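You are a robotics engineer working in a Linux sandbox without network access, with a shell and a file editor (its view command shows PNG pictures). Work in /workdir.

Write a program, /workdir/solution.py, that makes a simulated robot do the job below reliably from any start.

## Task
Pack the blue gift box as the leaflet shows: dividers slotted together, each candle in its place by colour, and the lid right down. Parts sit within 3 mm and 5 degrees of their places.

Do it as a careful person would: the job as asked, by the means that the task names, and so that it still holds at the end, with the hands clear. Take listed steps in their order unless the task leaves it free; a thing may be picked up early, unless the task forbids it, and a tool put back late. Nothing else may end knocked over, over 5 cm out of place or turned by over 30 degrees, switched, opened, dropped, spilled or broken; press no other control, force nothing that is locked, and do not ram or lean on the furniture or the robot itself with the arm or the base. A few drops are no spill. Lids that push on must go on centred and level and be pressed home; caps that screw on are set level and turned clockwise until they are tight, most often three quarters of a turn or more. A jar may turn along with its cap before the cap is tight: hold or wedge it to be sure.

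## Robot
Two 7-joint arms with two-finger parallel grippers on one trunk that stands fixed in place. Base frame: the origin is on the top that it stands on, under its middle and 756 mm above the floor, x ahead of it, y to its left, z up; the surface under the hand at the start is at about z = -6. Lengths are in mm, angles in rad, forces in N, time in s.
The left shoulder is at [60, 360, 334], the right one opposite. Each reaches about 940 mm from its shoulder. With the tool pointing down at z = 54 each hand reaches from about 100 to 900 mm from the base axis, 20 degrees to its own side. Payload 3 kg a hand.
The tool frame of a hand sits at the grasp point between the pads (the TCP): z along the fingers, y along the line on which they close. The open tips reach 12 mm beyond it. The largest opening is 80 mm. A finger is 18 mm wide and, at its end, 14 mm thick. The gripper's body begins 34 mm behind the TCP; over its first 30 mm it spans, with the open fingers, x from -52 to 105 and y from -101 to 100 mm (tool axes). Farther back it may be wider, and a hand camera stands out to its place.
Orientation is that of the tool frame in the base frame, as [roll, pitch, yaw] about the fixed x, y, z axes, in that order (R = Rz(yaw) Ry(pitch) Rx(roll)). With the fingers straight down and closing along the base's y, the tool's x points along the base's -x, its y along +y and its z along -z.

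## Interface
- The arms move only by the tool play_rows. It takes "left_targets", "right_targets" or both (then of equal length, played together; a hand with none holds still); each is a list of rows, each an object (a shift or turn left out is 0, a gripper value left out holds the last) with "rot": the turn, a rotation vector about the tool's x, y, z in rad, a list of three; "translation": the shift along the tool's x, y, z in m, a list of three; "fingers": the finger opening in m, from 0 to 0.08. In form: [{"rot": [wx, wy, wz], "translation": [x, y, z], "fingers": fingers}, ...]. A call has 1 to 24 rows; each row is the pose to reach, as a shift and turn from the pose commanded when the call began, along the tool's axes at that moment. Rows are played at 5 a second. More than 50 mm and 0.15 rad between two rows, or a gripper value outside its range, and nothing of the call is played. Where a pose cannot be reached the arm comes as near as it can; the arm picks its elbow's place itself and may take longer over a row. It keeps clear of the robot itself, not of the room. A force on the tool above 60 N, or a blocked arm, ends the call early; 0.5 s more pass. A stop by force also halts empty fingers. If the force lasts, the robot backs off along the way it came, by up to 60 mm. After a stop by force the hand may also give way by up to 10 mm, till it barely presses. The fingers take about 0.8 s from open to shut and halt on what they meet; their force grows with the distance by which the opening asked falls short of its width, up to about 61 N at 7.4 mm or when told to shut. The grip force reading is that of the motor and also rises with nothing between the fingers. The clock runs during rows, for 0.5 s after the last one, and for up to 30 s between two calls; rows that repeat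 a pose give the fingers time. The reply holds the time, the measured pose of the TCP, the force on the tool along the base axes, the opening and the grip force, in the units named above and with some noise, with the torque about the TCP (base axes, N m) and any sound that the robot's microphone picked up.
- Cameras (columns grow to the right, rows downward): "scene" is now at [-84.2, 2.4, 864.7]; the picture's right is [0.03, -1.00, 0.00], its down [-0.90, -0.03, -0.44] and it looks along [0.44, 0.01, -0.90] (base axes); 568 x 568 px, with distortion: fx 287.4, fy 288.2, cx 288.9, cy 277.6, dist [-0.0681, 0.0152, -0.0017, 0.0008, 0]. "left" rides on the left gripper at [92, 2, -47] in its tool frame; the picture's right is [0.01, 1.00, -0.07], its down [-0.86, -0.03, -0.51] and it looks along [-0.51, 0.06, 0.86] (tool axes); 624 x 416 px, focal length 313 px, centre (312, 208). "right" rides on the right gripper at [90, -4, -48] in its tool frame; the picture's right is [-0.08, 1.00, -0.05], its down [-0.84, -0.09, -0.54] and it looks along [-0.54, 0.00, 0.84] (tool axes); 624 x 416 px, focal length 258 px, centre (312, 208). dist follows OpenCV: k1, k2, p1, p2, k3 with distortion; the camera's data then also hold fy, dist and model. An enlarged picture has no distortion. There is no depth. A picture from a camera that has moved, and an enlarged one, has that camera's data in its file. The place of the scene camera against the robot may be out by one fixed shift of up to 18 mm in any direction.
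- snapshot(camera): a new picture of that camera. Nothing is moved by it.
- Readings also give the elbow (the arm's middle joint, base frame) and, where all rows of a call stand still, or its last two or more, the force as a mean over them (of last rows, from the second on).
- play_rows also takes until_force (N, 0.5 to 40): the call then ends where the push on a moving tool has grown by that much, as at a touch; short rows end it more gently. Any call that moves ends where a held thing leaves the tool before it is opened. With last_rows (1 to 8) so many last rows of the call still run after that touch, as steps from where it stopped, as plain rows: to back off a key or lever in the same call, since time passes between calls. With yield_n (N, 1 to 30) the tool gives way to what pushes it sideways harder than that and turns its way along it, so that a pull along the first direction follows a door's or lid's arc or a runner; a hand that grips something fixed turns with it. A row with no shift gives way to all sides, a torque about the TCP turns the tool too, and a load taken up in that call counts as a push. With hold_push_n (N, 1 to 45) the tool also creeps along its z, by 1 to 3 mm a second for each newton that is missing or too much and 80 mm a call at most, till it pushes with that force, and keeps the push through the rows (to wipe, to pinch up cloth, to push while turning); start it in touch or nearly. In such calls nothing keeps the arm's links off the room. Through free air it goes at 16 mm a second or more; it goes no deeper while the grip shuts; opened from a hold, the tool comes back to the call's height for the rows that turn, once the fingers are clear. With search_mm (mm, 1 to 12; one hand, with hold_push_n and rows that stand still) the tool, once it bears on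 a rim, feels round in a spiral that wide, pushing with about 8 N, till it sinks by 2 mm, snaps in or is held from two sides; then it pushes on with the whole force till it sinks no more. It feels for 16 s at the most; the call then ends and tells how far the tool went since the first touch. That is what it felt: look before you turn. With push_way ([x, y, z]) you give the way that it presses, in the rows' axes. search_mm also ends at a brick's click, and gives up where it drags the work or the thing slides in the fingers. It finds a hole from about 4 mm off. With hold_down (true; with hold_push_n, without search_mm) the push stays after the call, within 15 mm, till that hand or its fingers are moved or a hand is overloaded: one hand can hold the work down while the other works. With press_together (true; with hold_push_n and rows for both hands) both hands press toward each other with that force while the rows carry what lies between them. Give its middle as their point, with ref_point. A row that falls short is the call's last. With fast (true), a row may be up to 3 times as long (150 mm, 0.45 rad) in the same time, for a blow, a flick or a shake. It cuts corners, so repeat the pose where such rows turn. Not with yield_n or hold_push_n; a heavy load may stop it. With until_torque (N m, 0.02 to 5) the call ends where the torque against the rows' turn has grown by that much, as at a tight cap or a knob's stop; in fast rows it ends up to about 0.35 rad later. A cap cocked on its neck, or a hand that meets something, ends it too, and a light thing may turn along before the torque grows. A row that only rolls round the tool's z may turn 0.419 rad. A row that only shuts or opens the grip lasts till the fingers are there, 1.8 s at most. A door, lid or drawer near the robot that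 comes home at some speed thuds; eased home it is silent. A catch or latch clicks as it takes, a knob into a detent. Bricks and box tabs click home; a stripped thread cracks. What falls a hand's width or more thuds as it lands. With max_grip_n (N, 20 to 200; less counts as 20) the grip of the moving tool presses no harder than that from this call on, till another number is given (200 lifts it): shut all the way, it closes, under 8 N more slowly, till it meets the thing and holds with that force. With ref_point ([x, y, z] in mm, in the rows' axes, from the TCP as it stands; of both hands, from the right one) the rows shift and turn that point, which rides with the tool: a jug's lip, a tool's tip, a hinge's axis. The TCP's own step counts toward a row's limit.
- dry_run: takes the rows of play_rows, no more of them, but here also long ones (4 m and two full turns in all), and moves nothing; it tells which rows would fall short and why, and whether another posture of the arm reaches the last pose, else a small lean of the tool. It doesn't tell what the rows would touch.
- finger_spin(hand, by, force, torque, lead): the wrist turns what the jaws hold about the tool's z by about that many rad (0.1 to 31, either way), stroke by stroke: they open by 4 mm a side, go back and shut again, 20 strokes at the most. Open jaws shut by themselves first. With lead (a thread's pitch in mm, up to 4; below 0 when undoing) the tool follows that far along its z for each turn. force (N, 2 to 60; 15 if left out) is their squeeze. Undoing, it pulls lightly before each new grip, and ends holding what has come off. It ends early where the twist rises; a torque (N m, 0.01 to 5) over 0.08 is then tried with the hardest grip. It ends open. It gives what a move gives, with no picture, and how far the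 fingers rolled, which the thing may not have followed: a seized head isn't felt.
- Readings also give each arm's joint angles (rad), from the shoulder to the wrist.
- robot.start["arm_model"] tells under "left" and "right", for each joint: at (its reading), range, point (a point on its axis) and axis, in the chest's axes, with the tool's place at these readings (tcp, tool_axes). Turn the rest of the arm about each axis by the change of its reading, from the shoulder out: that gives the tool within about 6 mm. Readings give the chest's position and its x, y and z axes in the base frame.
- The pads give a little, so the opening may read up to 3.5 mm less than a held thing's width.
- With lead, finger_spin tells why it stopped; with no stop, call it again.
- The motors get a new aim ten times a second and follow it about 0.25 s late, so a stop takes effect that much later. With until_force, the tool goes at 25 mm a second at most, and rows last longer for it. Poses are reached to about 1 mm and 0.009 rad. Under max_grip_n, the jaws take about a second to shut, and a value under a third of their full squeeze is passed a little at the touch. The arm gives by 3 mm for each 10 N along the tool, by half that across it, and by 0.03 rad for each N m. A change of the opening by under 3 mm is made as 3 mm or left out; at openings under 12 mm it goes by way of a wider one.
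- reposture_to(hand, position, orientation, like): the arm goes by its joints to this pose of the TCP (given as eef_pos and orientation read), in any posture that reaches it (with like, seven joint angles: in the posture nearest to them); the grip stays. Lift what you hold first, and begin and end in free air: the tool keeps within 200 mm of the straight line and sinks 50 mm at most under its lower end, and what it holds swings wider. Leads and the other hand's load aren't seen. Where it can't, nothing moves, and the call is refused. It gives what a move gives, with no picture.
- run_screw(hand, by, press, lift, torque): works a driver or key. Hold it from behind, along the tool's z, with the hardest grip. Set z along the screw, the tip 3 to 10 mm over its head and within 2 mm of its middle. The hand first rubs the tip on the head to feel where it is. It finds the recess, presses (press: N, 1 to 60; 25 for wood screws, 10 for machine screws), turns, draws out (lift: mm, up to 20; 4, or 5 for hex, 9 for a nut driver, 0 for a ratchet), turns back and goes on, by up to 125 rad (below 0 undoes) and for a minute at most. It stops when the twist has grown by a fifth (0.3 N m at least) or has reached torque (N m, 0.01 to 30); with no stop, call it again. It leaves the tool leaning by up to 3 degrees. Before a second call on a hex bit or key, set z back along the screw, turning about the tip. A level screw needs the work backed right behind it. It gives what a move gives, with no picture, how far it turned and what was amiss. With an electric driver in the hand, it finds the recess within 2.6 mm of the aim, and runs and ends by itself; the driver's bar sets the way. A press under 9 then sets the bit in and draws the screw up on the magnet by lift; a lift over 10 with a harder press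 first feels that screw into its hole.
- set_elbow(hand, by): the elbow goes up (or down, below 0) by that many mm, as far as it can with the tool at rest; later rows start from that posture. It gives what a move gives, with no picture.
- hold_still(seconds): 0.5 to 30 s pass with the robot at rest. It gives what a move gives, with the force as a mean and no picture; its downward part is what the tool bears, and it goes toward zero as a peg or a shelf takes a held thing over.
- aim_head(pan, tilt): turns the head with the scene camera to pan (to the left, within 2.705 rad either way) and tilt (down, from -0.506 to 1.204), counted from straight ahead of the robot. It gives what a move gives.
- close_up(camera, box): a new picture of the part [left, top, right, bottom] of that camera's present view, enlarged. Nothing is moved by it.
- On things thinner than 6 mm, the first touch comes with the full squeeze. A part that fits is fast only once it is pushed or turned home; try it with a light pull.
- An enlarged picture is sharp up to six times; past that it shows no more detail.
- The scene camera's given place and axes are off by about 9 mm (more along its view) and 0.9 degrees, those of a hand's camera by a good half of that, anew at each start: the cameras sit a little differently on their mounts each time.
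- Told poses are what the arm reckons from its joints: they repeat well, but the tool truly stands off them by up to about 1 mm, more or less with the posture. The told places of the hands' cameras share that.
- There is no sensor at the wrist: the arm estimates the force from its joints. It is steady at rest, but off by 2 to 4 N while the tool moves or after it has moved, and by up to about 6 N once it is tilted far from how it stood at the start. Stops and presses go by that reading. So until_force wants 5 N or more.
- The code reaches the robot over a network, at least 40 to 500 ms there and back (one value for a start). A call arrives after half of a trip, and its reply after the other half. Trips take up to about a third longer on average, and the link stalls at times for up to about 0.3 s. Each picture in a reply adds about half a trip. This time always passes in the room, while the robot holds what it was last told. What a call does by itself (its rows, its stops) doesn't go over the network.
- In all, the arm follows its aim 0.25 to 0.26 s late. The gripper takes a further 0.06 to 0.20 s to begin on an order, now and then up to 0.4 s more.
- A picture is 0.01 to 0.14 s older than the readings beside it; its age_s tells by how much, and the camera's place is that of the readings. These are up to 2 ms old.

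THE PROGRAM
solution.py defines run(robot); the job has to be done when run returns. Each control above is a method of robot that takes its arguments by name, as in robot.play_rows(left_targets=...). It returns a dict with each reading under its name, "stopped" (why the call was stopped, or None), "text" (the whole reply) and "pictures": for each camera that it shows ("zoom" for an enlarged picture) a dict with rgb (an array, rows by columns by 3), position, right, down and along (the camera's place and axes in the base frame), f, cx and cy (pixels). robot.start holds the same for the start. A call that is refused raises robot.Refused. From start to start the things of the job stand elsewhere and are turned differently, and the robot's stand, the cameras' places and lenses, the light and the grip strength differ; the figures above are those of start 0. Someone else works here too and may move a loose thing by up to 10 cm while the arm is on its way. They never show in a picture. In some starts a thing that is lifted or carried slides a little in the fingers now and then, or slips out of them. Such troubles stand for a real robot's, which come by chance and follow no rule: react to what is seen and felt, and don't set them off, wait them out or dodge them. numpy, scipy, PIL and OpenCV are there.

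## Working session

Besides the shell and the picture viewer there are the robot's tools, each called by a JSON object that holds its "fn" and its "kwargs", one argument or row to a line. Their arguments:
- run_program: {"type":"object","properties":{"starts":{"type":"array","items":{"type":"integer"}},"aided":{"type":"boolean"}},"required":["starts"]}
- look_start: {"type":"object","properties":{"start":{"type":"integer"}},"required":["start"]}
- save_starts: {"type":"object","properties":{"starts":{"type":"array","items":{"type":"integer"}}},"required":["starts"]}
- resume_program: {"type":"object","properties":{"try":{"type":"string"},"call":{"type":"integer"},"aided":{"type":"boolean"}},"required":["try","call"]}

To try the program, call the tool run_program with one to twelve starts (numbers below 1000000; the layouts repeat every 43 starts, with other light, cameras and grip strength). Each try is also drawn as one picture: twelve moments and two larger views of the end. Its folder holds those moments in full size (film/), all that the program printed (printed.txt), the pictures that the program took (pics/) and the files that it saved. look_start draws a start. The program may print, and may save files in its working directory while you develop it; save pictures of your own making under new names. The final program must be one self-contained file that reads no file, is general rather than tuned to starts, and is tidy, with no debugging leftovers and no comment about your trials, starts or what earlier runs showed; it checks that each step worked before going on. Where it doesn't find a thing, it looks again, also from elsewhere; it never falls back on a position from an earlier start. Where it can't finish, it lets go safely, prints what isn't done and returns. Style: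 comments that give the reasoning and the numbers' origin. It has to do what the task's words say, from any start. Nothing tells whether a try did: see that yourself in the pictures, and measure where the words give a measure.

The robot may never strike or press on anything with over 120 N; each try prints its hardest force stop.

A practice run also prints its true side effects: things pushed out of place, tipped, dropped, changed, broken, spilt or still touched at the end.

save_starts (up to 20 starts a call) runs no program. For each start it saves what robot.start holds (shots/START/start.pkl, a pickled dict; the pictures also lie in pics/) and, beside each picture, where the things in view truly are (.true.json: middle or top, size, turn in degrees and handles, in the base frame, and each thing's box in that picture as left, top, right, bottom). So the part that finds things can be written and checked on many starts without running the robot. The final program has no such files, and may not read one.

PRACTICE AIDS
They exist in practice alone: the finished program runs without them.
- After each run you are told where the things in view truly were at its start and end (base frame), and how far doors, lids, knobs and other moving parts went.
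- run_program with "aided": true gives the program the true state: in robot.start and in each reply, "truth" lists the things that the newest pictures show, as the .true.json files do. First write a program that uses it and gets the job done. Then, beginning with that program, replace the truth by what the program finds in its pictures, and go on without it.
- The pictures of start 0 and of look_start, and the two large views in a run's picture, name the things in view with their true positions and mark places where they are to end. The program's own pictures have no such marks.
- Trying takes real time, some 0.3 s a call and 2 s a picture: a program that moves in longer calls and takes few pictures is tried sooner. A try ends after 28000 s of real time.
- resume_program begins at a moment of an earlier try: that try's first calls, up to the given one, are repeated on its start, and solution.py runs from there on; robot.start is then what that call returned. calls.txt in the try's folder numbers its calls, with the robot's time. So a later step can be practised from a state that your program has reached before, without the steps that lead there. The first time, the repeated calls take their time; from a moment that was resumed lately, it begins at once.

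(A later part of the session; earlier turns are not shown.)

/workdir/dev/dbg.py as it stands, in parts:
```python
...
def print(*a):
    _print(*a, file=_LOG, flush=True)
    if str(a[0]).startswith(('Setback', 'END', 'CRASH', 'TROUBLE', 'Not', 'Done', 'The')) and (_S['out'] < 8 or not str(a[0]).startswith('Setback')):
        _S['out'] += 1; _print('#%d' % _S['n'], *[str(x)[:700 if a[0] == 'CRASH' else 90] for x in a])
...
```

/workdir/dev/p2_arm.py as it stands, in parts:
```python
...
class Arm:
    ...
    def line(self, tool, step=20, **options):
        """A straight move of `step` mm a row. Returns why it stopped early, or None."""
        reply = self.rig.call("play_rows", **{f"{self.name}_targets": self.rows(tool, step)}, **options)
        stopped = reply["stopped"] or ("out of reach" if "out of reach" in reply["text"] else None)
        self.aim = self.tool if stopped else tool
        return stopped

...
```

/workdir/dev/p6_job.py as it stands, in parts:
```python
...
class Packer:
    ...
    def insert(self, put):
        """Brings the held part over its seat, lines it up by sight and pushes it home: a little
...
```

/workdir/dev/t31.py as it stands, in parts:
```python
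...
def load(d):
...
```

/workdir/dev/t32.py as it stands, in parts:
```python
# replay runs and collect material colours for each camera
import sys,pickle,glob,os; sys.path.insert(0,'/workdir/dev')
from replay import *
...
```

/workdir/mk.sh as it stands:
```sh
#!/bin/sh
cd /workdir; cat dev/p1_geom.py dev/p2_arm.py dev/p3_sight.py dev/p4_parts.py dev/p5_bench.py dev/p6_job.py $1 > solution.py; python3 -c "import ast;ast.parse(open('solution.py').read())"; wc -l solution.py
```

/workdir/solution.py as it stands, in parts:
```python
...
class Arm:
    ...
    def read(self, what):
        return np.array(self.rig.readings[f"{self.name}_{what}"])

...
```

```bash
cd /workdir; cat > dev/t35.py <<'E'
import pickle,glob,numpy as np
for d in sorted(glob.glob('runs/03[4-9]_*')+glob.glob('runs/04*')):
    try: s,log=pickle.load(open(d+'/rec.pkl','rb'))
    except Exception: continue
    ref=[i for i,(n,kw,r) in enumerate(log) if isinstance(r,str)]
    stops=[(i+1,r['stopped'][:90]) for i,(n,kw,r) in enumerate(log) if not isinstance(r,str) and r.get('stopped') and 'as much as' not in r['stopped']]
    gl=[(i+1,log[i][1]['hand'],np.round(log[i][1]['position']).tolist(),np.round(log[i][1]['like'],2).tolist(),log[i][2][:30]) for i in ref if i+1<len(log) and log[i+1][0]=='play_rows']
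    if ref or stops: print(d,len(ref),stops); [print('    ',g) for g in gl]
E
python3 dev/t35.py; sed -n '/^class Chain/,$p' dev/p1_geom.py
```

```text
runs/034_start29 2 []
runs/035_start9 9 []
     (472, 'left', [325.0, 464.0, 159.0], [0.53, -0.9, -1.19, 2.98, -1.08, 0.97, -1.82], 'it found no way there; nothing')
     (474, 'left', [326.0, 465.0, 159.0], [0.52, -0.89, -1.2, 2.99, -1.09, 0.96, -1.89], 'it found no way there; nothing')
runs/037_start43 0 [(389, 'stopped in row 8 (right hand): the held thing left the tool; the commanded pose is now the')]
runs/039_start55 5 []
runs/039_start57 1 []
runs/039_start58 0 [(306, 'stopped in row 11 (left hand): the held thing left the tool; the commanded pose is now the')]
runs/039_start59 0 [(165, 'stopped in row 5 (left hand): the held thing left the tool; the commanded pose is now the ')]
runs/039_start63 0 [(291, 'stopped in row 6 (right hand): the held thing left the tool; the commanded pose is now the'), (348, 'stopped in row 8 (left hand): the held thing left the tool; the commanded pose is now the ')]
runs/040_start64 0 [(306, 'stopped in row 6 (left hand): the held thing left the tool; the commanded pose is now the ')]
runs/040_start65 4 []
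runs/040_start66 19 []
     (446, 'left', [378.0, 326.0, 124.0], [-0.46, -0.24, 0.71, 2.95, -1.05, 0.45, -1.6], 'it found no way there; nothing')
     (450, 'left', [371.0, 337.0, 121.0], [-0.47, -0.23, 0.71, 2.96, -1.01, 0.48, -1.68], 'it found no way there; nothing')
     (454, 'left', [363.0, 348.0, 118.0], [-0.49, -0.23, 0.72, 2.96, -0.97, 0.52, -1.76], 'it found no way there; nothing')
     (457, 'left', [354.0, 357.0, 115.0], [-0.5, -0.22, 0.73, 2.97, -0.92, 0.56, -1.84], 'it found no way there; nothing')
     (460, 'left', [345.0, 367.0, 112.0], [-0.51, -0.22, 0.74, 2.98, -0.88, 0.6, -1.91], 'it found no way there; nothing')
runs/040_start71 17 [(177, "stopped (left hand): the arm was blocked (arm near the robot's body); the commanded pose i"), (352, 'stopped in row 5 (left hand): the held thing left the tool; the commanded pose is now the ')]
     (158, 'left', [317.0, 161.0, 164.0], [0.97, -0.28, -0.74, 2.96, -1.74, -0.04, 0.79], 'it found no way there; nothing')
     (162, 'left', [311.0, 160.0, 166.0], [0.99, -0.29, -0.77, 2.97, -1.8, -0.06, 0.86], 'it found no way there; nothing')
     (166, 'left', [304.0, 160.0, 167.0], [1.0, -0.3, -0.8, 2.97, -1.86, -0.08, 0.94], 'it found no way there; nothing')
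     (169, 'left', [297.0, 160.0, 169.0], [1.02, -0.32, -0.83, 2.97, -1.92, -0.1, 1.02], 'it found no way there; nothing')
     (172, 'left', [290.0, 161.0, 170.0], [1.04, -0.33, -0.85, 2.97, -1.98, -0.12, 1.1], 'it found no way there; nothing')
     (174, 'left', [282.0, 162.0, 171.0], [1.05, -0.34, -0.88, 2.97, -2.04, -0.14, 1.17], 'it found no way there; nothing')
class Chain:
    """One arm's joints, from the arm model that the robot gives at the start."""

    def __init__(self, model, chest):
        self.at = np.array(model["at"])
        self.low, self.high = np.array(model["range"]).T
        self.point = carry(chest, model["point"])
        self.axis = unit(np.array(model["axis"]) @ chest[:3, :3].T)
        axes = Rotation.from_matrix(np.array(model["tool_axes"]).T).as_matrix()
        self.tool = chest @ pose(axes, model["tcp"])

    def forward(self, postures):
        """Tool poses, joint points and joint axes for rows of joint angles."""
        change = np.atleast_2d(postures) - self.at
        link = np.tile(np.eye(4), (len(change), 1, 1))
        points, axes = [], []
        for point, axis, angles in zip(self.point, self.axis, change.T):
            points.append(link[:, :3, :3] @ point + link[:, :3, 3])
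            axes.append(link[:, :3, :3] @ axis)
            link[:, :3, :3] = link[:, :3, :3] @ spin(axis, angles)
            link[:, :3, 3] = points[-1] - link[:, :3, :3] @ point
        return link @ self.tool, points, axes

    def postures(self, tool, margin=0.05):
        """All postures for a tool pose. The last joint is swept; the rest then follows in
        closed form, as three axes meet in the shoulder and two in the wrist."""
        a, (shoulder, elbow, wrist, flange) = self.axis, self.point[[0, 3, 4, 6]]
        sweep = np.arange(self.low[6] + margin, self.high[6] - margin, 0.03) - self.at[6]
        q7, wrist_branch, shoulder_branch = (g.ravel() for g in np.meshgrid(sweep, [-1, 1], [-1, 1]))
        whole = tool @ inv(self.tool)
        link6 = whole[:3, :3] @ spin(a[6], -q7)
        reach = carry(whole, flange) + link6 @ (wrist - flange) - shoulder
        upper, fore = np.linalg.norm(shoulder - elbow), np.linalg.norm(wrist - elbow)
        bend = (upper ** 2 + fore ** 2 - (reach ** 2).sum(1)) / (2 * upper * fore)
        folded = angle_about(a[3], wrist - elbow, shoulder - elbow)
        q4 = folded - np.sign(folded) * np.arccos(np.clip(bend, -1, 1))
        q5, q6, wrist_ok = two_angles(a[4], a[5], apply(link6.transpose(0, 2, 1), -reach),
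                                      spin(a[3], -q4) @ (shoulder - elbow) + elbow - wrist, wrist_branch)
        link3 = link6 @ spin(a[5], -q6) @ spin(a[4], -q5) @ spin(a[3], -q4)
        q1, q2, shoulder_ok = two_angles(a[0], a[1], a[2], link3 @ a[2], shoulder_branch)
        q3 = angle_about(a[2], a[1], spin(a[1], -q2) @ spin(a[0], -q1) @ link3 @ a[1])
        q = (np.c_[q1, q2, q3, q4, q5, q6, q7] + self.at - self.low) % (2 * np.pi) + self.low
        inside = ((q > self.low + margin - 1e-6) & (q < self.high - margin)).all(1)
        return q[inside & wrist_ok & shoulder_ok & (abs(bend) < 0.99)]

    def strain(self, postures):
        """How awkward postures are: joints near their ends, a low elbow, a stretched arm, a
        forearm rolled onto its back or folded sideways against the robot's body."""
        room = np.minimum(postures - self.low, self.high - postures)
        _, points, axes = self.forward(postures)
        stretch = np.linalg.norm(points[4] - points[0], axis=1) / self.length()
        swing, bend, roll = postures.T[2:5]
        folded = (bend > 2.8) & ((abs(swing) > 1.2) & (roll < 0) | (swing > 0.3) & (roll < -1.2))
        return (3 * np.exp(-room / 0.15).sum(1) + 4 * axes[3][:, 2] ** 2 + 0.3 * swing ** 2
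                + 3 * np.exp((stretch - 1) / 0.02) + 5 * (points[3][:, 2] < points[0][:, 2])
                + 3 * np.maximum(0, abs(roll) - 1.5) + 5 * folded)

    def length(self):
        shoulder, elbow, wrist = self.point[[0, 3, 4]]
        return np.linalg.norm(shoulder - elbow) + np.linalg.norm(wrist - elbow)

    def links(self, postures):
        """Tool poses, and spheres (centres, radii) that cover the arm from shoulder to wrist.
        The links are about 120 mm thick in the pictures, and twice that across the joints."""
        tools, p, a = self.forward(postures)
        along = a[4] * ((p[3] - p[4]) * a[4]).sum(1, keepdims=True)
        balls = [(p[0] + side * 65 * a[1], 62) for side in (-1, 0, 1)]
        balls += [(p[0] + t * (p[2] - p[0]), 62) for t in (0.25, 0.5, 0.75)]
        balls += [(p[3] + side * 50 * a[3], 62) for side in (-1, 1)]
        balls += [(p[4] + t * along, 58) for t in (1, 0.8, 0.6, 0.4, 0.2, 0)]
        balls += [(p[4] + t * along + side * 75 * a[5], 50) for side in (-1, 1) for t in (0, 0.25)]
        return tools, np.stack([b[0] for b in balls], 1), np.array([b[1] for b in balls], float)
```

```bash
cd /workdir; cat > dev/t36.py <<'E'
import pickle,glob,numpy as np
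A=[]
for d in sorted(glob.glob('runs/0[234]*')):
    try: s,log=pickle.load(open(d+'/rec.pkl','rb'))
    except Exception: continue
    for n,kw,r in log:
        if n=='reposture_to' and 'like' in kw: A.append(list(kw['like'])+[isinstance(r,str),kw['hand']=='left',int(d[5:8])*1000+int(d.split('start')[1].split('_')[0]) if 'start' in d else 0])
A=np.array(A); np.save('/tmp/A.npy',A)
print(s['arm_model']['left']['range'])
E
python3 dev/t36.py; python3 - <<'E'
import numpy as np,cv2
A=np.load('/tmp/A.npy'); print(len(A),A[:,7].sum())
im=np.full((500,1500,3),255,np.uint8)
for k,j in enumerate((2,4,5)):
    for a in A[np.argsort(A[:,7])]:
        if a[3]>2.6: cv2.circle(im,(int(250+k*500+a[j]*80),int(480-(a[3]-2.6)*1000)),2,(0,0,255) if a[7] else (0,160,0),-1)
    for t in range(-3,4): cv2.putText(im,str(t),(245+k*500+t*80,495),0,.4,0)
for y in (2.7,2.8,2.9,3.0): cv2.putText(im,str(y),(0,int(480-(y-2.6)*1000)),0,.4,0); cv2.line(im,(0,int(480-(y-2.6)*1000)),(1500,int(480-(y-2.6)*1000)),(200,200,200))
cv2.imwrite('/workdir/m.png',im)
E
```

```text
[[-2.86234, 2.86234], [-1.72788, 1.72788], [-2.86234, 2.86234], [0.10472, 3.03687], [-2.86234, 2.86234], [-0.57596, 3.12414], [-3.64774, 2.07694]]
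12066 223.0
```

View /workdir/m.png

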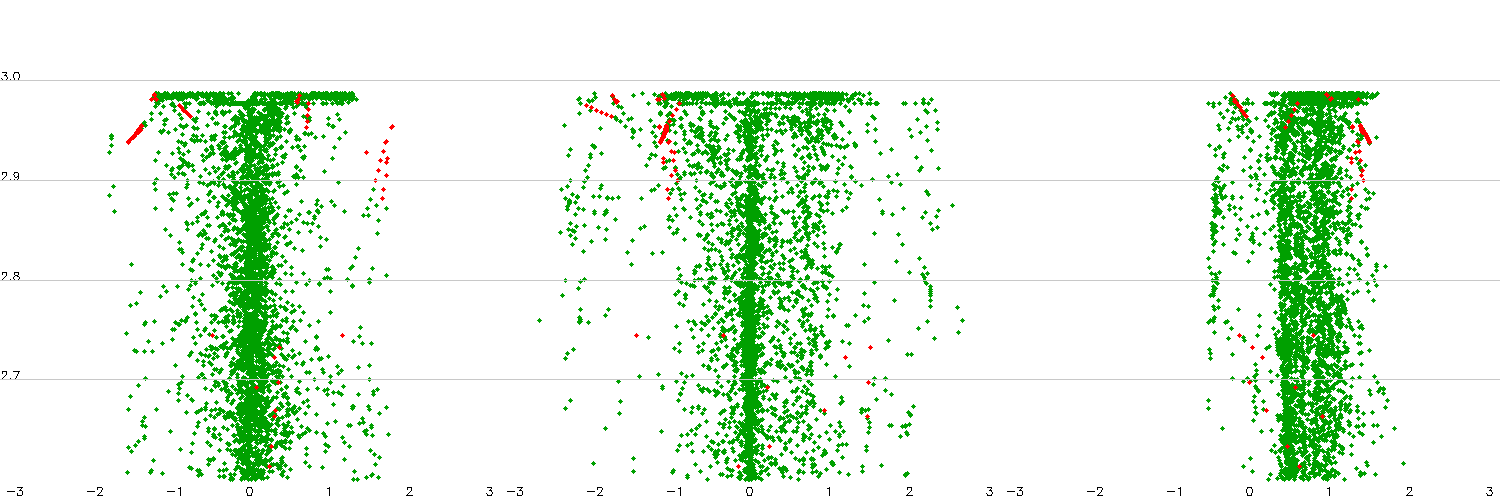

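```bash
cd /workdir; python3 - <<'E'
import numpy as np
A=np.load('/tmp/A.npy'); swing,bend,roll=A.T[2:5]; ref=A[:,7]>0
hi=bend>2.8
for name,f in dict(old=(bend > 2.8) & ((abs(swing) > 1.2) & (roll < 0) | (swing > 0.3) & (roll < -1.2)),
  new=(bend>2.85)&(roll<-.8)&(abs(swing)>.5), new2=(bend>2.92-.06*(abs(swing)>1.2))&(roll<-.8)&(abs(swing)>.5), n3=(bend>2.85)&(roll<-.8)).items():
    print(name,'refused caught',(f&ref).sum(),'of',(hi&ref).sum(),'accepted hit',(f&~ref).sum(),'of',(~ref).sum())
E
```

```text
old refused caught 154 of 203 accepted hit 49 of 11843
new refused caught 203 of 203 accepted hit 180 of 11843
new2 refused caught 203 of 203 accepted hit 146 of 11843
n3 refused caught 203 of 203 accepted hit 309 of 11843
```

```bash
cd /workdir; cat > /tmp/e.py <<'E'
import sys; sys.path.insert(0,'/workdir/dev'); from ed import *
sub('p1_geom','''folded = (bend > 2.8) & ((abs(swing) > 1.2) & (roll < 0) | (swing > 0.3) & (roll < -1.2))''','''folded = (bend > 2.85) & (abs(swing) > 0.5) & (roll < -0.8)''')
E
python3 /tmp/e.py; ./mk.sh dev/dbg.py
```

```text
2397 solution.py
```

{"fn": "run_program", "kwargs": {
  "starts": [91,92,94,98,100,105,108,109,110,113,114,115]
}}

```text
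start 91: the program ran to its end; ended at 834 s after 456 calls; force stops 0; side effects: none; picture: runs/041_start91/film.png
truly, at the start (base frame, mm): gift box middle [355.0, -92.0, 17.0], turned 136.0 degrees; long divider middle [307.0, 255.0, 29.0], turned 72.0 degrees; short divider middle [350.0, 242.0, 29.0], turned 72.0 degrees; short divider middle [392.0, 228.0, 29.0], turned 72.0 degrees; cream votive middle [565.0, 372.0, 19.0], turned -18.0 degrees; purple votive middle [198.0, -406.0, 38.0], turned -65.0 degrees; yellow votive middle [595.0, 242.0, 19.0], turned -112.0 degrees; yellow votive middle [220.0, -307.0, 38.0], turned -170.0 degrees; purple votive middle [386.0, 360.0, 39.0], turned -1.0 degrees; cream votive middle [171.0, -213.0, 19.0], turned 85.0 degrees; gift box lid middle [400.0, -346.0, 42.0], turned 83.0 degrees; yellow t-shirt middle [637.0, -7.0, 45.0], its own corners (two of the hem, then the upper outer ends) [[545.0, 45.0, 1.0], [574.0, 24.0, 1.0], [536.0, -36.0, 30.0], [539.0, -23.0, 3.0]], the middle of its top edge [693.0, -35.0, 78.0], 12% lying open; divider board middle [388.0, 230.0, 11.0], turned -108.0 degrees; gift box leaflet middle [592.0, -419.0, 132.0], turned -96.0 degrees; lid board middle [338.0, -341.0, 4.0], turned -101.0 degrees
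truly, at the end (base frame, mm): gift box middle [356.0, -93.0, 17.0], turned 136.0 degrees; cream votive middle [408.0, -110.0, 31.0], turned 177.0 degrees; yellow votive middle [339.0, -42.0, 31.0], turned 170.0 degrees; gift box lid middle [356.0, -93.0, 54.0], turned 136.0 degrees; lid board middle [338.0, -341.0, 4.0], turned -101.0 degrees; gift box leaflet middle [592.0, -419.0, 132.0], turned -96.0 degrees; divider board middle [388.0, 230.0, 11.0], turned -108.0 degrees
#456 Done: the box is packed and shut.
#456 END calls 456 sim 834 s cpu 76 s mem 276

start 92: the program ran to its end; ended at 871 s after 459 calls; force stops 0; side effects: none; picture: runs/041_start92/film.png
truly, at the start (base frame, mm): gift box middle [301.0, 19.0, 11.0], turned -149.0 degrees; long divider middle [252.0, 358.0, 22.0], turned 95.0 degrees; short divider middle [294.0, 361.0, 22.0], turned 95.0 degrees; short divider middle [336.0, 364.0, 22.0], turned 95.0 degrees; cream votive middle [266.0, -240.0, 33.0], turned 82.0 degrees; purple votive middle [372.0, 405.0, 31.0], turned 82.0 degrees; yellow votive middle [458.0, 359.0, 31.0], turned 46.0 degrees; yellow votive middle [141.0, -241.0, 13.0], turned -89.0 degrees; purple votive middle [303.0, 188.0, 13.0], turned -175.0 degrees; cream votive middle [219.0, -327.0, 33.0], turned 0.0 degrees; gift box lid middle [372.0, -280.0, 36.0], turned 1.0 degrees; yellow t-shirt middle [600.0, 94.0, 40.0], its own corners (two of the hem, then the upper outer ends) [[502.0, 135.0, -4.0], [533.0, 117.0, -4.0], [503.0, 53.0, 25.0], [504.0, 67.0, -2.0]], the middle of its top edge [658.0, 73.0, 73.0], 12% lying open; divider board middle [331.0, 364.0, 5.0], turned -85.0 degrees; gift box leaflet middle [602.0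, -307.0, 127.0], turned -89.0 degrees; lid board middle [342.0, -294.0, 0.0], turned -87.0 degrees
truly, at the end (base frame, mm): gift box middle [302.0, 19.0, 11.0], turned -149.0 degrees; gift box lid middle [302.0, 19.0, 45.0], turned 31.0 degrees; divider board middle [331.0, 364.0, 5.0], turned -85.0 degrees; lid board middle [342.0, -294.0, 0.0], turned -87.0 degrees; gift box leaflet middle [602.0, -307.0, 127.0], turned -89.0 degrees
#226 Setback: the cream candle isn't in the fingers.
#459 Done: the box is packed and shut.
#459 END calls 459 sim 870 s cpu 92 s mem 263

start 94: the program ran to its end; ended at 669 s after 408 calls; force stops 0; side effects: none; picture: runs/041_start94/film.png
truly, at the start (base frame, mm): gift box middle [283.0, 141.0, 17.0], turned 3.0 degrees; long divider middle [249.0, 442.0, 28.0], turned 89.0 degrees; short divider middle [291.0, 442.0, 28.0], turned 89.0 degrees; short divider middle [332.0, 441.0, 28.0], turned 89.0 degrees; cream votive middle [514.0, 455.0, 19.0], turned 85.0 degrees; purple votive middle [314.0, 542.0, 37.0], turned 156.0 degrees; yellow votive middle [169.0, -40.0, 38.0], turned -177.0 degrees; yellow votive middle [158.0, -104.0, 38.0], turned 2.0 degrees; purple votive middle [410.0, 545.0, 37.0], turned 79.0 degrees; cream votive middle [113.0, -225.0, 38.0], turned 130.0 degrees; gift box lid middle [315.0, -148.0, 41.0], turned -151.0 degrees; divider board middle [328.0, 441.0, 11.0], turned -91.0 degrees; yellow t-shirt middle [560.0, 174.0, 46.0], its own corners (two of the hem, then the upper outer ends) [[467.0, 224.0, 2.0], [496.0, 203.0, 1.0], [460.0, 143.0, 30.0], [463.0, 156.0, 4.0]], the middle of its top edge [617.0, 147.0, 79.0], 12% lying open; gift box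 leaflet middle [526.0, -232.0, 133.0], turned -96.0 degrees
truly, at the end (base frame, mm): gift box middle [283.0, 141.0, 17.0], turned 3.0 degrees; short divider middle [261.0, 140.0, 17.0], turned -87.0 degrees; short divider middle [306.0, 142.0, 17.0], turned -87.0 degrees; cream votive middle [328.0, 165.0, 30.0], turned 32.0 degrees; purple votive middle [282.0, 163.0, 30.0], turned 99.0 degrees; purple votive middle [285.0, 119.0, 30.0], turned -8.0 degrees; gift box lid middle [284.0, 141.0, 51.0], turned -177.0 degrees; divider board middle [328.0, 441.0, 11.0], turned -91.0 degrees; gift box leaflet middle [526.0, -232.0, 133.0], turned -96.0 degrees; lid board middle [263.0, -169.0, 5.0], turned -101.0 degrees
#408 Done: the box is packed and shut.
#408 END calls 408 sim 668 s cpu 78 s mem 276

start 98: the program ran to its end; ended at 728 s after 443 calls; force stops 0; side effects: none; picture: runs/041_start98/film.png
truly, at the start (base frame, mm): gift box middle [294.0, 83.0, 12.0], turned -154.0 degrees; long divider middle [235.0, 410.0, 24.0], turned 97.0 degrees; short divider middle [279.0, 415.0, 24.0], turned 97.0 degrees; short divider middle [324.0, 421.0, 24.0], turned 97.0 degrees; purple votive middle [192.0, -230.0, 23.0], turned 107.0 degrees; cream votive middle [417.0, 386.0, 34.0], turned 117.0 degrees; yellow votive middle [273.0, -229.0, 34.0], turned 22.0 degrees; yellow votive middle [259.0, 519.0, 34.0], turned -16.0 degrees; cream votive middle [246.0, -369.0, 14.0], turned -175.0 degrees; purple votive middle [383.0, 270.0, 23.0], turned -163.0 degrees; gift box lid middle [399.0, -203.0, 38.0], turned 173.0 degrees; yellow t-shirt middle [613.0, 181.0, 40.0], its own corners (two of the hem, then the upper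 outer ends) [[514.0, 217.0, -4.0], [546.0, 201.0, -4.0], [519.0, 136.0, 25.0], [519.0, 150.0, -2.0]], the middle of its top edge [673.0, 163.0, 73.0], 12% lying open; gift box leaflet middle [631.0, -174.0, 127.0], turned -86.0 degrees; lid board middle [362.0, -185.0, 0.0], turned -89.0 degrees
truly, at the end (base frame, mm): gift box middle [295.0, 83.0, 12.0], turned -154.0 degrees; gift box lid middle [295.0, 83.0, 49.0], turned -154.0 degrees; divider board middle [319.0, 420.0, 6.0], turned -83.0 degrees
#443 Done: the box is packed and shut.
#443 END calls 443 sim 728 s cpu 77 s mem 261

start 100: the program ran to its end; ended at 747 s after 463 calls; force stops 0; side effects: none; picture: runs/041_start100/film.png
truly, at the start (base frame, mm): gift box middle [342.0, -14.0, 12.0], turned 29.0 degrees; long divider middle [290.0, 258.0, 24.0], turned 90.0 degrees; short divider middle [333.0, 257.0, 24.0], turned 90.0 degrees; short divider middle [376.0, 257.0, 24.0], turned 90.0 degrees; cream votive middle [371.0, 148.0, 33.0], turned 4.0 degrees; purple votive middle [199.0, -435.0, 23.0], turned 8.0 degrees; yellow votive middle [415.0, 254.0, 33.0], turned 64.0 degrees; yellow votive middle [212.0, -346.0, 27.0], turned -78.0 degrees; purple votive middle [476.0, 282.0, 33.0], turned -37.0 degrees; cream votive middle [257.0, -274.0, 34.0], turned 172.0 degrees; gift box lid middle [420.0, -283.0, 37.0], turned -180.0 degrees; yellow t-shirt middle [642.0, 3.0, 41.0], its own corners (two of the hem, then the upper outer ends) [[543.0, 41.0, -3.0], [574.0, 24.0, -3.0], [546.0, -40.0, 26.0], [547.0, -26.0, -1.0]], the middle of its top edge [701.0, -16.0, 74.0], 12% lying open; divider board middle [372.0, 257.0, 6.0], turned -90.0 degrees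; gift box leaflet middle [656.0, -396.0, 128.0], turned -86.0 degrees; lid board middle [381.0, -338.0, 1.0], turned -82.0 degrees
truly, at the end (base frame, mm): gift box middle [343.0, -14.0, 12.0], turned 29.0 degrees; yellow votive middle [395.0, -12.0, 26.0], turned 33.0 degrees; purple votive middle [354.0, -34.0, 26.0], turned -80.0 degrees; gift box lid middle [343.0, -14.0, 48.0], turned -151.0 degrees; lid board middle [381.0, -338.0, 1.0], turned -82.0 degrees; divider board middle [372.0, 257.0, 6.0], turned -90.0 degrees; gift box leaflet middle [656.0, -396.0, 128.0], turned -86.0 degrees
#463 Done: the box is packed and shut.
#463 END calls 463 sim 747 s cpu 93 s mem 283

start 105: the program ran to its end; ended at 793 s after 410 calls; force stops 0; side effects: none; picture: runs/041_start105/film.png
truly, at the start (base frame, mm): gift box middle [326.0, -17.0, 12.0], turned -139.0 degrees; long divider middle [266.0, 264.0, 24.0], turned 93.0 degrees; short divider middle [308.0, 266.0, 24.0], turned 93.0 degrees; short divider middle [351.0, 268.0, 24.0], turned 93.0 degrees; purple votive middle [204.0, -293.0, 23.0], turned 35.0 degrees; cream votive middle [289.0, -355.0, 33.0], turned -163.0 degrees; yellow votive middle [353.0, 146.0, 33.0], turned 3.0 degrees; yellow votive middle [439.0, 180.0, 33.0], turned 86.0 degrees; cream votive middle [205.0, -168.0, 23.0], turned 139.0 degrees; purple votive middle [530.0, 333.0, 14.0], turned -94.0 degrees; gift box lid middle [464.0, -293.0, 37.0], turned 61.0 degrees; yellow t-shirt middle [627.0, 65.0, 41.0], its own corners (two of the hem, then the upper outer ends) [[526.0, 100.0, -3.0], [559.0, 84.0, -3.0], [532.0, 19.0, 26.0], [533.0, 33.0, -1.0]], the middle of its top edge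 [686.0, 47.0, 74.0], 12% lying open; lid board middle [383.0, -293.0, 1.0], turned -86.0 degrees; gift box leaflet middle [651.0, -336.0, 128.0], turned -86.0 degrees; divider board middle [346.0, 268.0, 6.0], turned -87.0 degrees
truly, at the end (base frame, mm): gift box middle [327.0, -16.0, 12.0], turned -139.0 degrees; purple votive middle [347.0, 32.0, 26.0], turned 30.0 degrees; gift box lid middle [327.0, -17.0, 47.0], turned 41.0 degrees; lid board middle [383.0, -293.0, 1.0], turned -86.0 degrees; divider board middle [346.0, 268.0, 6.0], turned -87.0 degrees; gift box leaflet middle [651.0, -336.0, 128.0], turned -86.0 degrees
#410 Done: the box is packed and shut.
#410 END calls 410 sim 792 s cpu 74 s mem 267

start 108: the program ran to its end; ended at 715 s after 434 calls; force stops 0; side effects: none; picture: runs/041_start108/film.png
truly, at the start (base frame, mm): gift box middle [275.0, 56.0, 15.0], turned -100.0 degrees; long divider middle [219.0, 347.0, 27.0], turned 91.0 degrees; short divider middle [263.0, 348.0, 27.0], turned 91.0 degrees; short divider middle [307.0, 348.0, 27.0], turned 91.0 degrees; purple votive middle [154.0, -261.0, 17.0], turned 93.0 degrees; cream votive middle [220.0, -168.0, 37.0], turned -126.0 degrees; yellow votive middle [401.0, 471.0, 37.0], turned 78.0 degrees; yellow votive middle [379.0, 437.0, 37.0], turned -35.0 degrees; cream votive middle [246.0, -266.0, 37.0], turned 147.0 degrees; purple votive middle [345.0, 337.0, 37.0], turned -17.0 degrees; gift box lid middle [404.0, -266.0, 40.0], turned 162.0 degrees; gift box leaflet middle [614.0, -281.0, 130.0], turned -86.0 degrees; yellow t-shirt middle [588.0, 120.0, 43.0], its own corners (two of the hem, then the upper outer ends) [[488.0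, 155.0, -1.0], [520.0, 139.0, -1.0], [494.0, 74.0, 28.0], [494.0, 87.0, 1.0]], the middle of its top edge [648.0, 102.0, 76.0], 12% lying open; lid board middle [350.0, -257.0, 3.0], turned -90.0 degrees; divider board middle [303.0, 348.0, 9.0], turned -89.0 degrees
truly, at the end (base frame, mm): gift box middle [276.0, 56.0, 15.0], turned -100.0 degrees; yellow votive middle [245.0, 12.0, 29.0], turned -22.0 degrees; yellow votive middle [308.0, 98.0, 29.0], turned -120.0 degrees; gift box lid middle [276.0, 57.0, 51.0], turned 80.0 degrees; divider board middle [303.0, 348.0, 9.0], turned -89.0 degrees; lid board middle [350.0, -257.0, 3.0], turned -90.0 degrees; gift box leaflet middle [614.0, -281.0, 130.0], turned -86.0 degrees
#434 Done: the box is packed and shut.
#434 END calls 434 sim 714 s cpu 91 s mem 278

start 109: the program ran to its end; ended at 851 s after 444 calls; force stops 0; side effects: none; picture: runs/041_start109/film.png
truly, at the start (base frame, mm): gift box middle [272.0, -21.0, 17.0], turned -171.0 degrees; long divider middle [220.0, 207.0, 29.0], turned 98.0 degrees; short divider middle [263.0, 212.0, 29.0], turned 98.0 degrees; short divider middle [306.0, 218.0, 29.0], turned 98.0 degrees; cream votive middle [494.0, 217.0, 19.0], turned 100.0 degrees; purple votive middle [224.0, -187.0, 20.0], turned 4.0 degrees; yellow votive middle [247.0, 333.0, 38.0], turned 129.0 degrees; yellow votive middle [279.0, -383.0, 39.0], turned 76.0 degrees; purple votive middle [388.0, 212.0, 38.0], turned -115.0 degrees; cream votive middle [247.0, -476.0, 39.0], turned 174.0 degrees; gift box lid middle [396.0, -339.0, 42.0], turned -175.0 degrees; yellow t-shirt middle [594.0, 18.0, 46.0], its own corners (two of the hem, then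 the upper outer ends) [[493.0, 51.0, 1.0], [525.0, 36.0, 1.0], [501.0, -31.0, 30.0], [501.0, -17.0, 4.0]], the middle of its top edge [654.0, 2.0, 78.0], 12% lying open; gift box leaflet middle [633.0, -375.0, 132.0], turned -85.0 degrees; lid board middle [358.0, -362.0, 5.0], turned -85.0 degrees; divider board middle [301.0, 218.0, 11.0], turned -82.0 degrees
truly, at the end (base frame, mm): gift box middle [273.0, -20.0, 17.0], turned -170.0 degrees; cream votive middle [231.0, -51.0, 31.0], turned 21.0 degrees; gift box lid middle [274.0, -20.0, 53.0], turned -170.0 degrees; lid board middle [358.0, -362.0, 5.0], turned -85.0 degrees; gift box leaflet middle [633.0, -375.0, 132.0], turned -85.0 degrees; divider board middle [301.0, 218.0, 11.0], turned -82.0 degrees
#444 Done: the box is packed and shut.
#444 END calls 444 sim 850 s cpu 88 s mem 282

start 110: the program ran to its end; ended at 693 s after 392 calls; force stops 0; side effects: none; picture: runs/041_start110/film.png
truly, at the start (base frame, mm): gift box middle [304.0, 34.0, 10.0], turned -175.0 degrees; long divider middle [243.0, 310.0, 22.0], turned 98.0 degrees; short divider middle [287.0, 316.0, 22.0], turned 98.0 degrees; short divider middle [330.0, 321.0, 22.0], turned 98.0 degrees; cream votive middle [382.0, 209.0, 31.0], turned 155.0 degrees; purple votive middle [393.0, 355.0, 31.0], turned -76.0 degrees; yellow votive middle [299.0, -255.0, 32.0], turned -163.0 degrees; yellow votive middle [226.0, -290.0, 21.0], turned 65.0 degrees; purple votive middle [419.0, 518.0, 12.0], turned 9.0 degrees; cream votive middle [217.0, -192.0, 21.0], turned -109.0 degrees; gift box lid middle [487.0, -263.0, 35.0], turned -78.0 degrees; gift box leaflet middle [670.0, -224.0, 125.0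], turned -82.0 degrees; yellow t-shirt middle [629.0, 129.0, 38.0], its own corners (two of the hem, then the upper outer ends) [[527.0, 159.0, -6.0], [560.0, 145.0, -6.0], [536.0, 78.0, 23.0], [536.0, 92.0, -4.0]], the middle of its top edge [689.0, 114.0, 71.0], 12% lying open; lid board middle [400.0, -245.0, -2.0], turned -84.0 degrees; divider board middle [325.0, 321.0, 3.0], turned -82.0 degrees
truly, at the end (base frame, mm): gift box middle [305.0, 34.0, 10.0], turned -175.0 degrees; cream votive middle [351.0, 60.0, 24.0], turned 131.0 degrees; purple votive middle [307.0, 9.0, 24.0], turned -131.0 degrees; purple votive middle [303.0, 58.0, 24.0], turned -81.0 degrees; gift box lid middle [306.0, 34.0, 46.0], turned 5.0 degrees; divider board middle [325.0, 321.0, 3.0], turned -82.0 degrees; lid board middle [401.0, -245.0, -2.0], turned -84.0 degrees
#392 Done: the box is packed and shut.
#392 END calls 392 sim 693 s cpu 85 s mem 271

start 113: the program ran to its end; ended at 724 s after 416 calls; force stops 0; side effects: none; picture: runs/041_start113/film.png
truly, at the start (base frame, mm): gift box middle [366.0, 22.0, 14.0], turned 84.0 degrees; long divider middle [281.0, 318.0, 26.0], turned 82.0 degrees; short divider middle [325.0, 312.0, 26.0], turned 82.0 degrees; short divider middle [369.0, 305.0, 26.0], turned 82.0 degrees; purple votive middle [214.0, -197.0, 25.0], turned -149.0 degrees; cream votive middle [455.0, 211.0, 36.0], turned -23.0 degrees; yellow votive middle [437.0, 344.0, 36.0], turned -123.0 degrees; yellow votive middle [184.0, -361.0, 16.0], turned 87.0 degrees; cream votive middle [252.0, -273.0, 35.0], turned -107.0 degrees; purple votive middle [480.0, 479.0, 16.0], turned 174.0 degrees; gift box lid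 middle [440.0, -214.0, 39.0], turned -1.0 degrees; gift box leaflet middle [649.0, -324.0, 128.0], turned -88.0 degrees; lid board middle [382.0, -286.0, 1.0], turned -90.0 degrees; yellow t-shirt middle [637.0, 77.0, 41.0], its own corners (two of the hem, then the upper outer ends) [[538.0, 116.0, -3.0], [569.0, 99.0, -3.0], [541.0, 34.0, 26.0], [542.0, 48.0, -1.0]], the middle of its top edge [696.0, 58.0, 74.0], 12% lying open; divider board middle [365.0, 306.0, 7.0], turned -98.0 degrees
truly, at the end (base frame, mm): gift box middle [367.0, 21.0, 14.0], turned 84.0 degrees; purple votive middle [348.0, 72.0, 28.0], turned -85.0 degrees; gift box lid middle [367.0, 21.0, 50.0], turned -96.0 degrees; divider board middle [364.0, 306.0, 7.0], turned -98.0 degrees; lid board middle [382.0, -286.0, 1.0], turned -90.0 degrees
#416 Done: the box is packed and shut.
#416 END calls 416 sim 724 s cpu 105 s mem 258

start 114: the program ran to its end; ended at 632 s after 377 calls; force stops 0; side effects: none; picture: runs/041_start114/film.png
truly, at the start (base frame, mm): gift box middle [409.0, -1.0, 9.0], turned 102.0 degrees; long divider middle [209.0, 248.0, 21.0], turned 100.0 degrees; short divider middle [252.0, 256.0, 21.0], turned 100.0 degrees; short divider middle [295.0, 264.0, 21.0], turned 100.0 degrees; cream votive middle [353.0, 339.0, 30.0], turned 169.0 degrees; purple votive middle [267.0, -440.0, 31.0], turned -123.0 degrees; yellow votive middle [459.0, 333.0, 20.0], turned 82.0 degrees; yellow votive middle [403.0, 180.0, 30.0], turned 170.0 degrees; purple votive middle [258.0, -300.0, 31.0], turned 65.0 degrees; cream votive middle [191.0, -237.0, 20.0], turned 176.0 degrees; gift box lid middle [388.0, -303.0, 35.0], turned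 128.0 degrees; gift box leaflet middle [617.0, -347.0, 124.0], turned -86.0 degrees; yellow t-shirt middle [602.0, 36.0, 37.0], its own corners (two of the hem, then the upper outer ends) [[502.0, 71.0, -7.0], [534.0, 55.0, -7.0], [508.0, -10.0, 22.0], [509.0, 3.0, -5.0]], the middle of its top edge [662.0, 18.0, 70.0], 12% lying open; lid board middle [364.0, -320.0, -3.0], turned -86.0 degrees; divider board middle [290.0, 263.0, 3.0], turned -80.0 degrees
truly, at the end (base frame, mm): gift box middle [410.0, -1.0, 9.0], turned 102.0 degrees; gift box lid middle [410.0, -1.0, 45.0], turned 102.0 degrees; lid board middle [364.0, -320.0, -3.0], turned -86.0 degrees; divider board middle [290.0, 263.0, 3.0], turned -80.0 degrees; gift box leaflet middle [617.0, -347.0, 124.0], turned -86.0 degrees
#377 Done: the box is packed and shut.
#377 END calls 377 sim 632 s cpu 80 s mem 253

start 115: the program ran to its end; ended at 796 s after 398 calls; force stops 0; side effects: none; picture: runs/041_start115/film.png
truly, at the start (base frame, mm): gift box middle [318.0, 137.0, 8.0], turned 16.0 degrees; long divider middle [263.0, 402.0, 19.0], turned 89.0 degrees; short divider middle [305.0, 401.0, 19.0], turned 89.0 degrees; short divider middle [347.0, 400.0, 19.0], turned 89.0 degrees; cream votive middle [450.0, 506.0, 28.0], turned -41.0 degrees; purple votive middle [205.0, -144.0, 28.0], turned -135.0 degrees; yellow votive middle [437.0, 445.0, 28.0], turned -143.0 degrees; yellow votive middle [190.0, -75.0, 18.0], turned 117.0 degrees; purple votive middle [471.0, 356.0, 28.0], turned 61.0 degrees; cream votive middle [166.0, -269.0, 18.0], turned 122.0 degrees; gift box lid middle [359.0, -243.0, 32.0], turned -112.0 degrees; divider board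 middle [343.0, 400.0, 2.0], turned -91.0 degrees; yellow t-shirt middle [612.0, 141.0, 36.0], its own corners (two of the hem, then the upper outer ends) [[515.0, 186.0, -8.0], [546.0, 167.0, -8.0], [513.0, 105.0, 21.0], [515.0, 118.0, -5.0]], the middle of its top edge [669.0, 118.0, 69.0], 12% lying open; gift box leaflet middle [584.0, -258.0, 123.0], turned -91.0 degrees
truly, at the end (base frame, mm): gift box middle [321.0, 135.0, 8.0], turned 16.0 degrees; short divider middle [342.0, 141.0, 9.0], turned -74.0 degrees; short divider middle [299.0, 128.0, 9.0], turned -74.0 degrees; cream votive middle [359.0, 169.0, 21.0], turned -101.0 degrees; yellow votive middle [371.0, 125.0, 21.0], turned 172.0 degrees; purple votive middle [327.0, 113.0, 21.0], turned 61.0 degrees; gift box lid middle [322.0, 135.0, 42.0], turned 16.0 degrees; divider board middle [343.0, 400.0, 2.0], turned -91.0 degrees; lid board middle [330.0, -233.0, -4.0], turned -91.0 degrees; gift box leaflet middle [584.0, -258.0, 123.0], turned -91.0 degrees
#398 Done: the box is packed and shut.
#398 END calls 398 sim 796 s cpu 84 s mem 278
```

```bash
cd /workdir; python3 dev/t35.py | sed -n '/041_/,$p'; grep -h "miss " runs/041_*/log.txt | awk '{print $5}' | sort -n | tail -5; grep -n "measure_held\|lower\|miss" runs/041_start115/log.txt | cut -c1-150 | tail -42; sed -n 1,40p dev/p1_geom.py
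```

```text
runs/041_start109 1 []
runs/041_start113 1 []
runs/041_start92 0 [(226, 'stopped in row 7 (left hand): the held thing left the tool; the commanded pose is now the ')]
0.55
0.61
0.62
0.64
0.76
36:#118 t245 lower  -> 0.4 F[ 0.3 -1.   7.1]
37:#123 t251 miss  -> 0.53 sup (0.50,0.86)
43:#148 t299 measure_held  -> short divider box [317.7 136.1  -8.7  -0.    0.   16.2] grip [-12.8  -0.   37.4  -0.1  22.5  -0. ] sup (0.90,0.95,0.62,0
44:#151 t304 measure_held  -> short divider box [317.4 136.2  -8.6  -0.    0.   16.1] grip [-15.7   0.1  37.6  -0.1  23.6   0. ] sup (0.88,0.93,0.74,0
45:#155 t319 lower  -> 1.8 F[-1.8 -0.1 14.3]
46:#160 t325 miss  -> inf sup (0.27,0.47)
47:#169 t352 miss  -> 0.54 sup (0.53,0.84,0.86)
48:#169 t352 miss  -> 0.10 sup (0.64,0.81,0.94)
52:#186 t386 measure_held  -> purple candle box [319.8 133.4  -9.   -0.    0.   15.4] grip [-10.5   0.2  46.2   0.1 -12.5  -0.1] sup (0.75,0.87,0.92,0
53:#189 t390 measure_held  -> purple candle box [319.7 133.6  -9.2  -0.    0.   15.4] grip [-10.1   0.2  46.4   0.1 -12.3   0. ] sup (0.79,0.88,0.85,0
54:#193 t400 lower  -> -0.4 F[-0.2  0.2  5.9]
55:#198 t406 miss  -> 0.05 sup (0.71,0.82)
59:#219 t445 measure_held  -> purple candle box [319.9 133.3  -9.3  -0.    0.   15.4] grip [-10.2  -0.   46.4   0.1 -11.7  -0.1] sup (0.83,0.92,0.62,0
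60:#222 t454 measure_held  -> purple candle box [320.2 133.4  -9.   -0.    0.   15.4] grip [-10.7  -0.   46.2   0.3 -12.   -0. ] sup (0.84,0.91,0.72,0
61:#226 t465 lower  -> -0.5 F[ 0.4 -2.2  1.8]
62:#231 t471 miss  -> 0.13 sup (0.59,0.78)
66:#248 t503 measure_held  -> cream candle box [320.  133.4  -9.2  -0.    0.   15.5] grip [-10.6   0.6  46.4  -0.2 -12.   -0. ] sup (0.72,0.96,0.85,0.
67:#251 t507 measure_held  -> cream candle box [320.  133.9  -9.3  -0.    0.   15.5] grip [-10.5   0.6  46.6  -0.2 -12.   -0. ] sup (0.80,0.92,0.89,0.
68:#255 t518 lower  -> 0.0 F[ 0.1 -1.2  1.4]
69:#260 t524 miss  -> 0.08 sup (0.88,0.72)
73:#277 t557 measure_held  -> yellow candle box [319.9 133.6  -8.8  -0.    0.   15.4] grip [ -9.7   0.4  47.   -0.1 -11.7   0. ] sup (0.81,0.93,0.76,0
74:#280 t560 measure_held  -> yellow candle box [319.8 133.3  -8.7  -0.    0.   15.4] grip [ -9.8   0.4  46.9  -0.1 -11.7   0. ] sup (0.84,0.93,0.83,0
75:#284 t571 lower  -> -0.2 F[-0.4 -0.9  1.4]
76:#289 t577 miss  -> 0.11 sup (0.67,0.93)
80:#306 t613 measure_held  -> yellow candle box [320.5 133.2  -8.8  -0.    0.   15.4] grip [ 7.9  0.2 45.  -0.1 10.7  0.1] sup (0.86,0.88,0.77,0.89) g
81:#309 t617 measure_held  -> yellow candle box [320.7 133.2  -8.8  -0.    0.   15.4] grip [ 7.9  0.2 45.1 -0.1 10.6  0. ] sup (0.87,0.84,0.73,0.76) g
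82:#313 t628 lower  -> -0.0 F[-1.3  0.2  1.5]
83:#318 t633 miss  -> 0.26 sup (0.78,0.92)
87:#338 t670 measure_held  -> cream candle box [320.2 132.9  -8.9  -0.    0.   15.3] grip [18.8  0.3 44.3  0.1 22.7  0.1] sup (None,0.91,0.81,0.90) ga
88:#341 t674 measure_held  -> cream candle box [320.5 133.1  -8.7  -0.    0.   15.3] grip [18.9  0.3 44.1  0.1 22.9 -0.1] sup (None,0.90,0.79,0.88) ga
89:#345 t685 lower  -> -0.1 F[ 1.5 -0.3  2.6]
90:#350 t691 miss  -> 0.18 sup (0.89,0.90)
91:#359 t717 miss  -> 0.54 sup (0.75,0.73,0.79)
92:#359 t717 miss  -> 0.06 sup (0.70,0.63,0.61)
93:#359 t717 miss  -> 0.08 sup (0.95,0.96,0.88)
94:#359 t717 miss  -> 0.09 sup (0.79,0.91,0.94)
95:#359 t717 miss  -> 0.08 sup (0.73,0.63,0.72)
96:#359 t717 miss  -> 0.31 sup (0.93,0.75,0.68)
100:#376 t756 measure_held  -> lid box [321.  133.1  -9.1  -0.    0.   15.4] grip [-0.5  0.4 56.1  0.2 -0.1 -0. ] sup (None,0.79,0.89,0.82) gap 16.3 l
101:#379 t760 measure_held  -> lid box [320.9 133.2  -9.   -0.    0.   15.4] grip [-0.5  0.3 56.4  0.2 -0.1 -0. ] sup (None,0.79,0.90,0.92) gap 16.3 l
102:#389 t778 lower  -> -0.5 F[-0.6 -3.4 16.2]
103:#394 t784 miss  -> 0.51 sup (0.64,0.88)
"""Packs the gift box as its leaflet shows: long divider, short dividers, candles by colour, lid.

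Each thing is a small model of edges and solids, which is fitted to pictures. The box serves as
the calibration target: seen from many sides, it tells how the cameras truly sit, how large the
set is and how high the bench is. Each part is measured again as the hand comes for it, and once
more over the box, by both hands' cameras and together with the box, so that a slide in the
fingers and the arm's own errors drop out. It is lowered by feel and checked by sight. A part that
lies on its side goes from hand to hand to be turned upright.

A step that fails raises Trouble. The hands then go into free air, and the next step is chosen
afresh from what is seen. Lengths are in mm, angles in rad and forces in N.
"""
import collections
import contextlib
import copy
import functools
import itertools

import cv2
import numpy as np
from scipy import ndimage
from scipy.spatial.distance import cdist
from scipy.spatial.transform import Rotation

HANDS = ("left", "right")
X, Y, Z = np.eye(3)


class Trouble(Exception):
    """A step did not work; its caller may look again and try anew."""


class Blocked(Trouble):
    """An arm has no free way to where it should go."""


def remembered(method):
    """Keeps a method's results in its object, so that they are freed along with it."""
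    @functools.wraps(method)
    def recall(self, *arguments):
```

```bash
cd /workdir; ./mk.sh; python3 -m pyflakes solution.py 2>&1 | head; grep -n -i "truth\|pickle\|open(\|imwrite\|debug\|trial\|start [0-9]\|earlier\|run showed" solution.py; awk '{ if (length($0)>135) print FILENAME": "FNR": "length($0) }' solution.py; python3 - <<'E'
import ast,re,collections
s=open('/workdir/solution.py').read(); t=ast.parse(s)
names=[n.name for n in ast.walk(t) if isinstance(n,(ast.FunctionDef,ast.ClassDef))]+[x.id for n in t.body if isinstance(n,ast.Assign) for tg in n.targets for x in ast.walk(tg) if isinstance(x,ast.Name)]
print([n for n in set(names) if len(re.findall(r'\b'+n+r'\b',s))<2])
E
```

```text
2283 solution.py
python3.13: No module named pyflakes
1284:        trial = copy.copy(thing)
1285:        trust = self.fit_resting(view, trial, self.hiders(thing), reach)
1287:            self.move(thing, trial.frame)
solution.py: 1590: 136
solution.py: 2078: 137
solution.py: 2125: 137
[]
```

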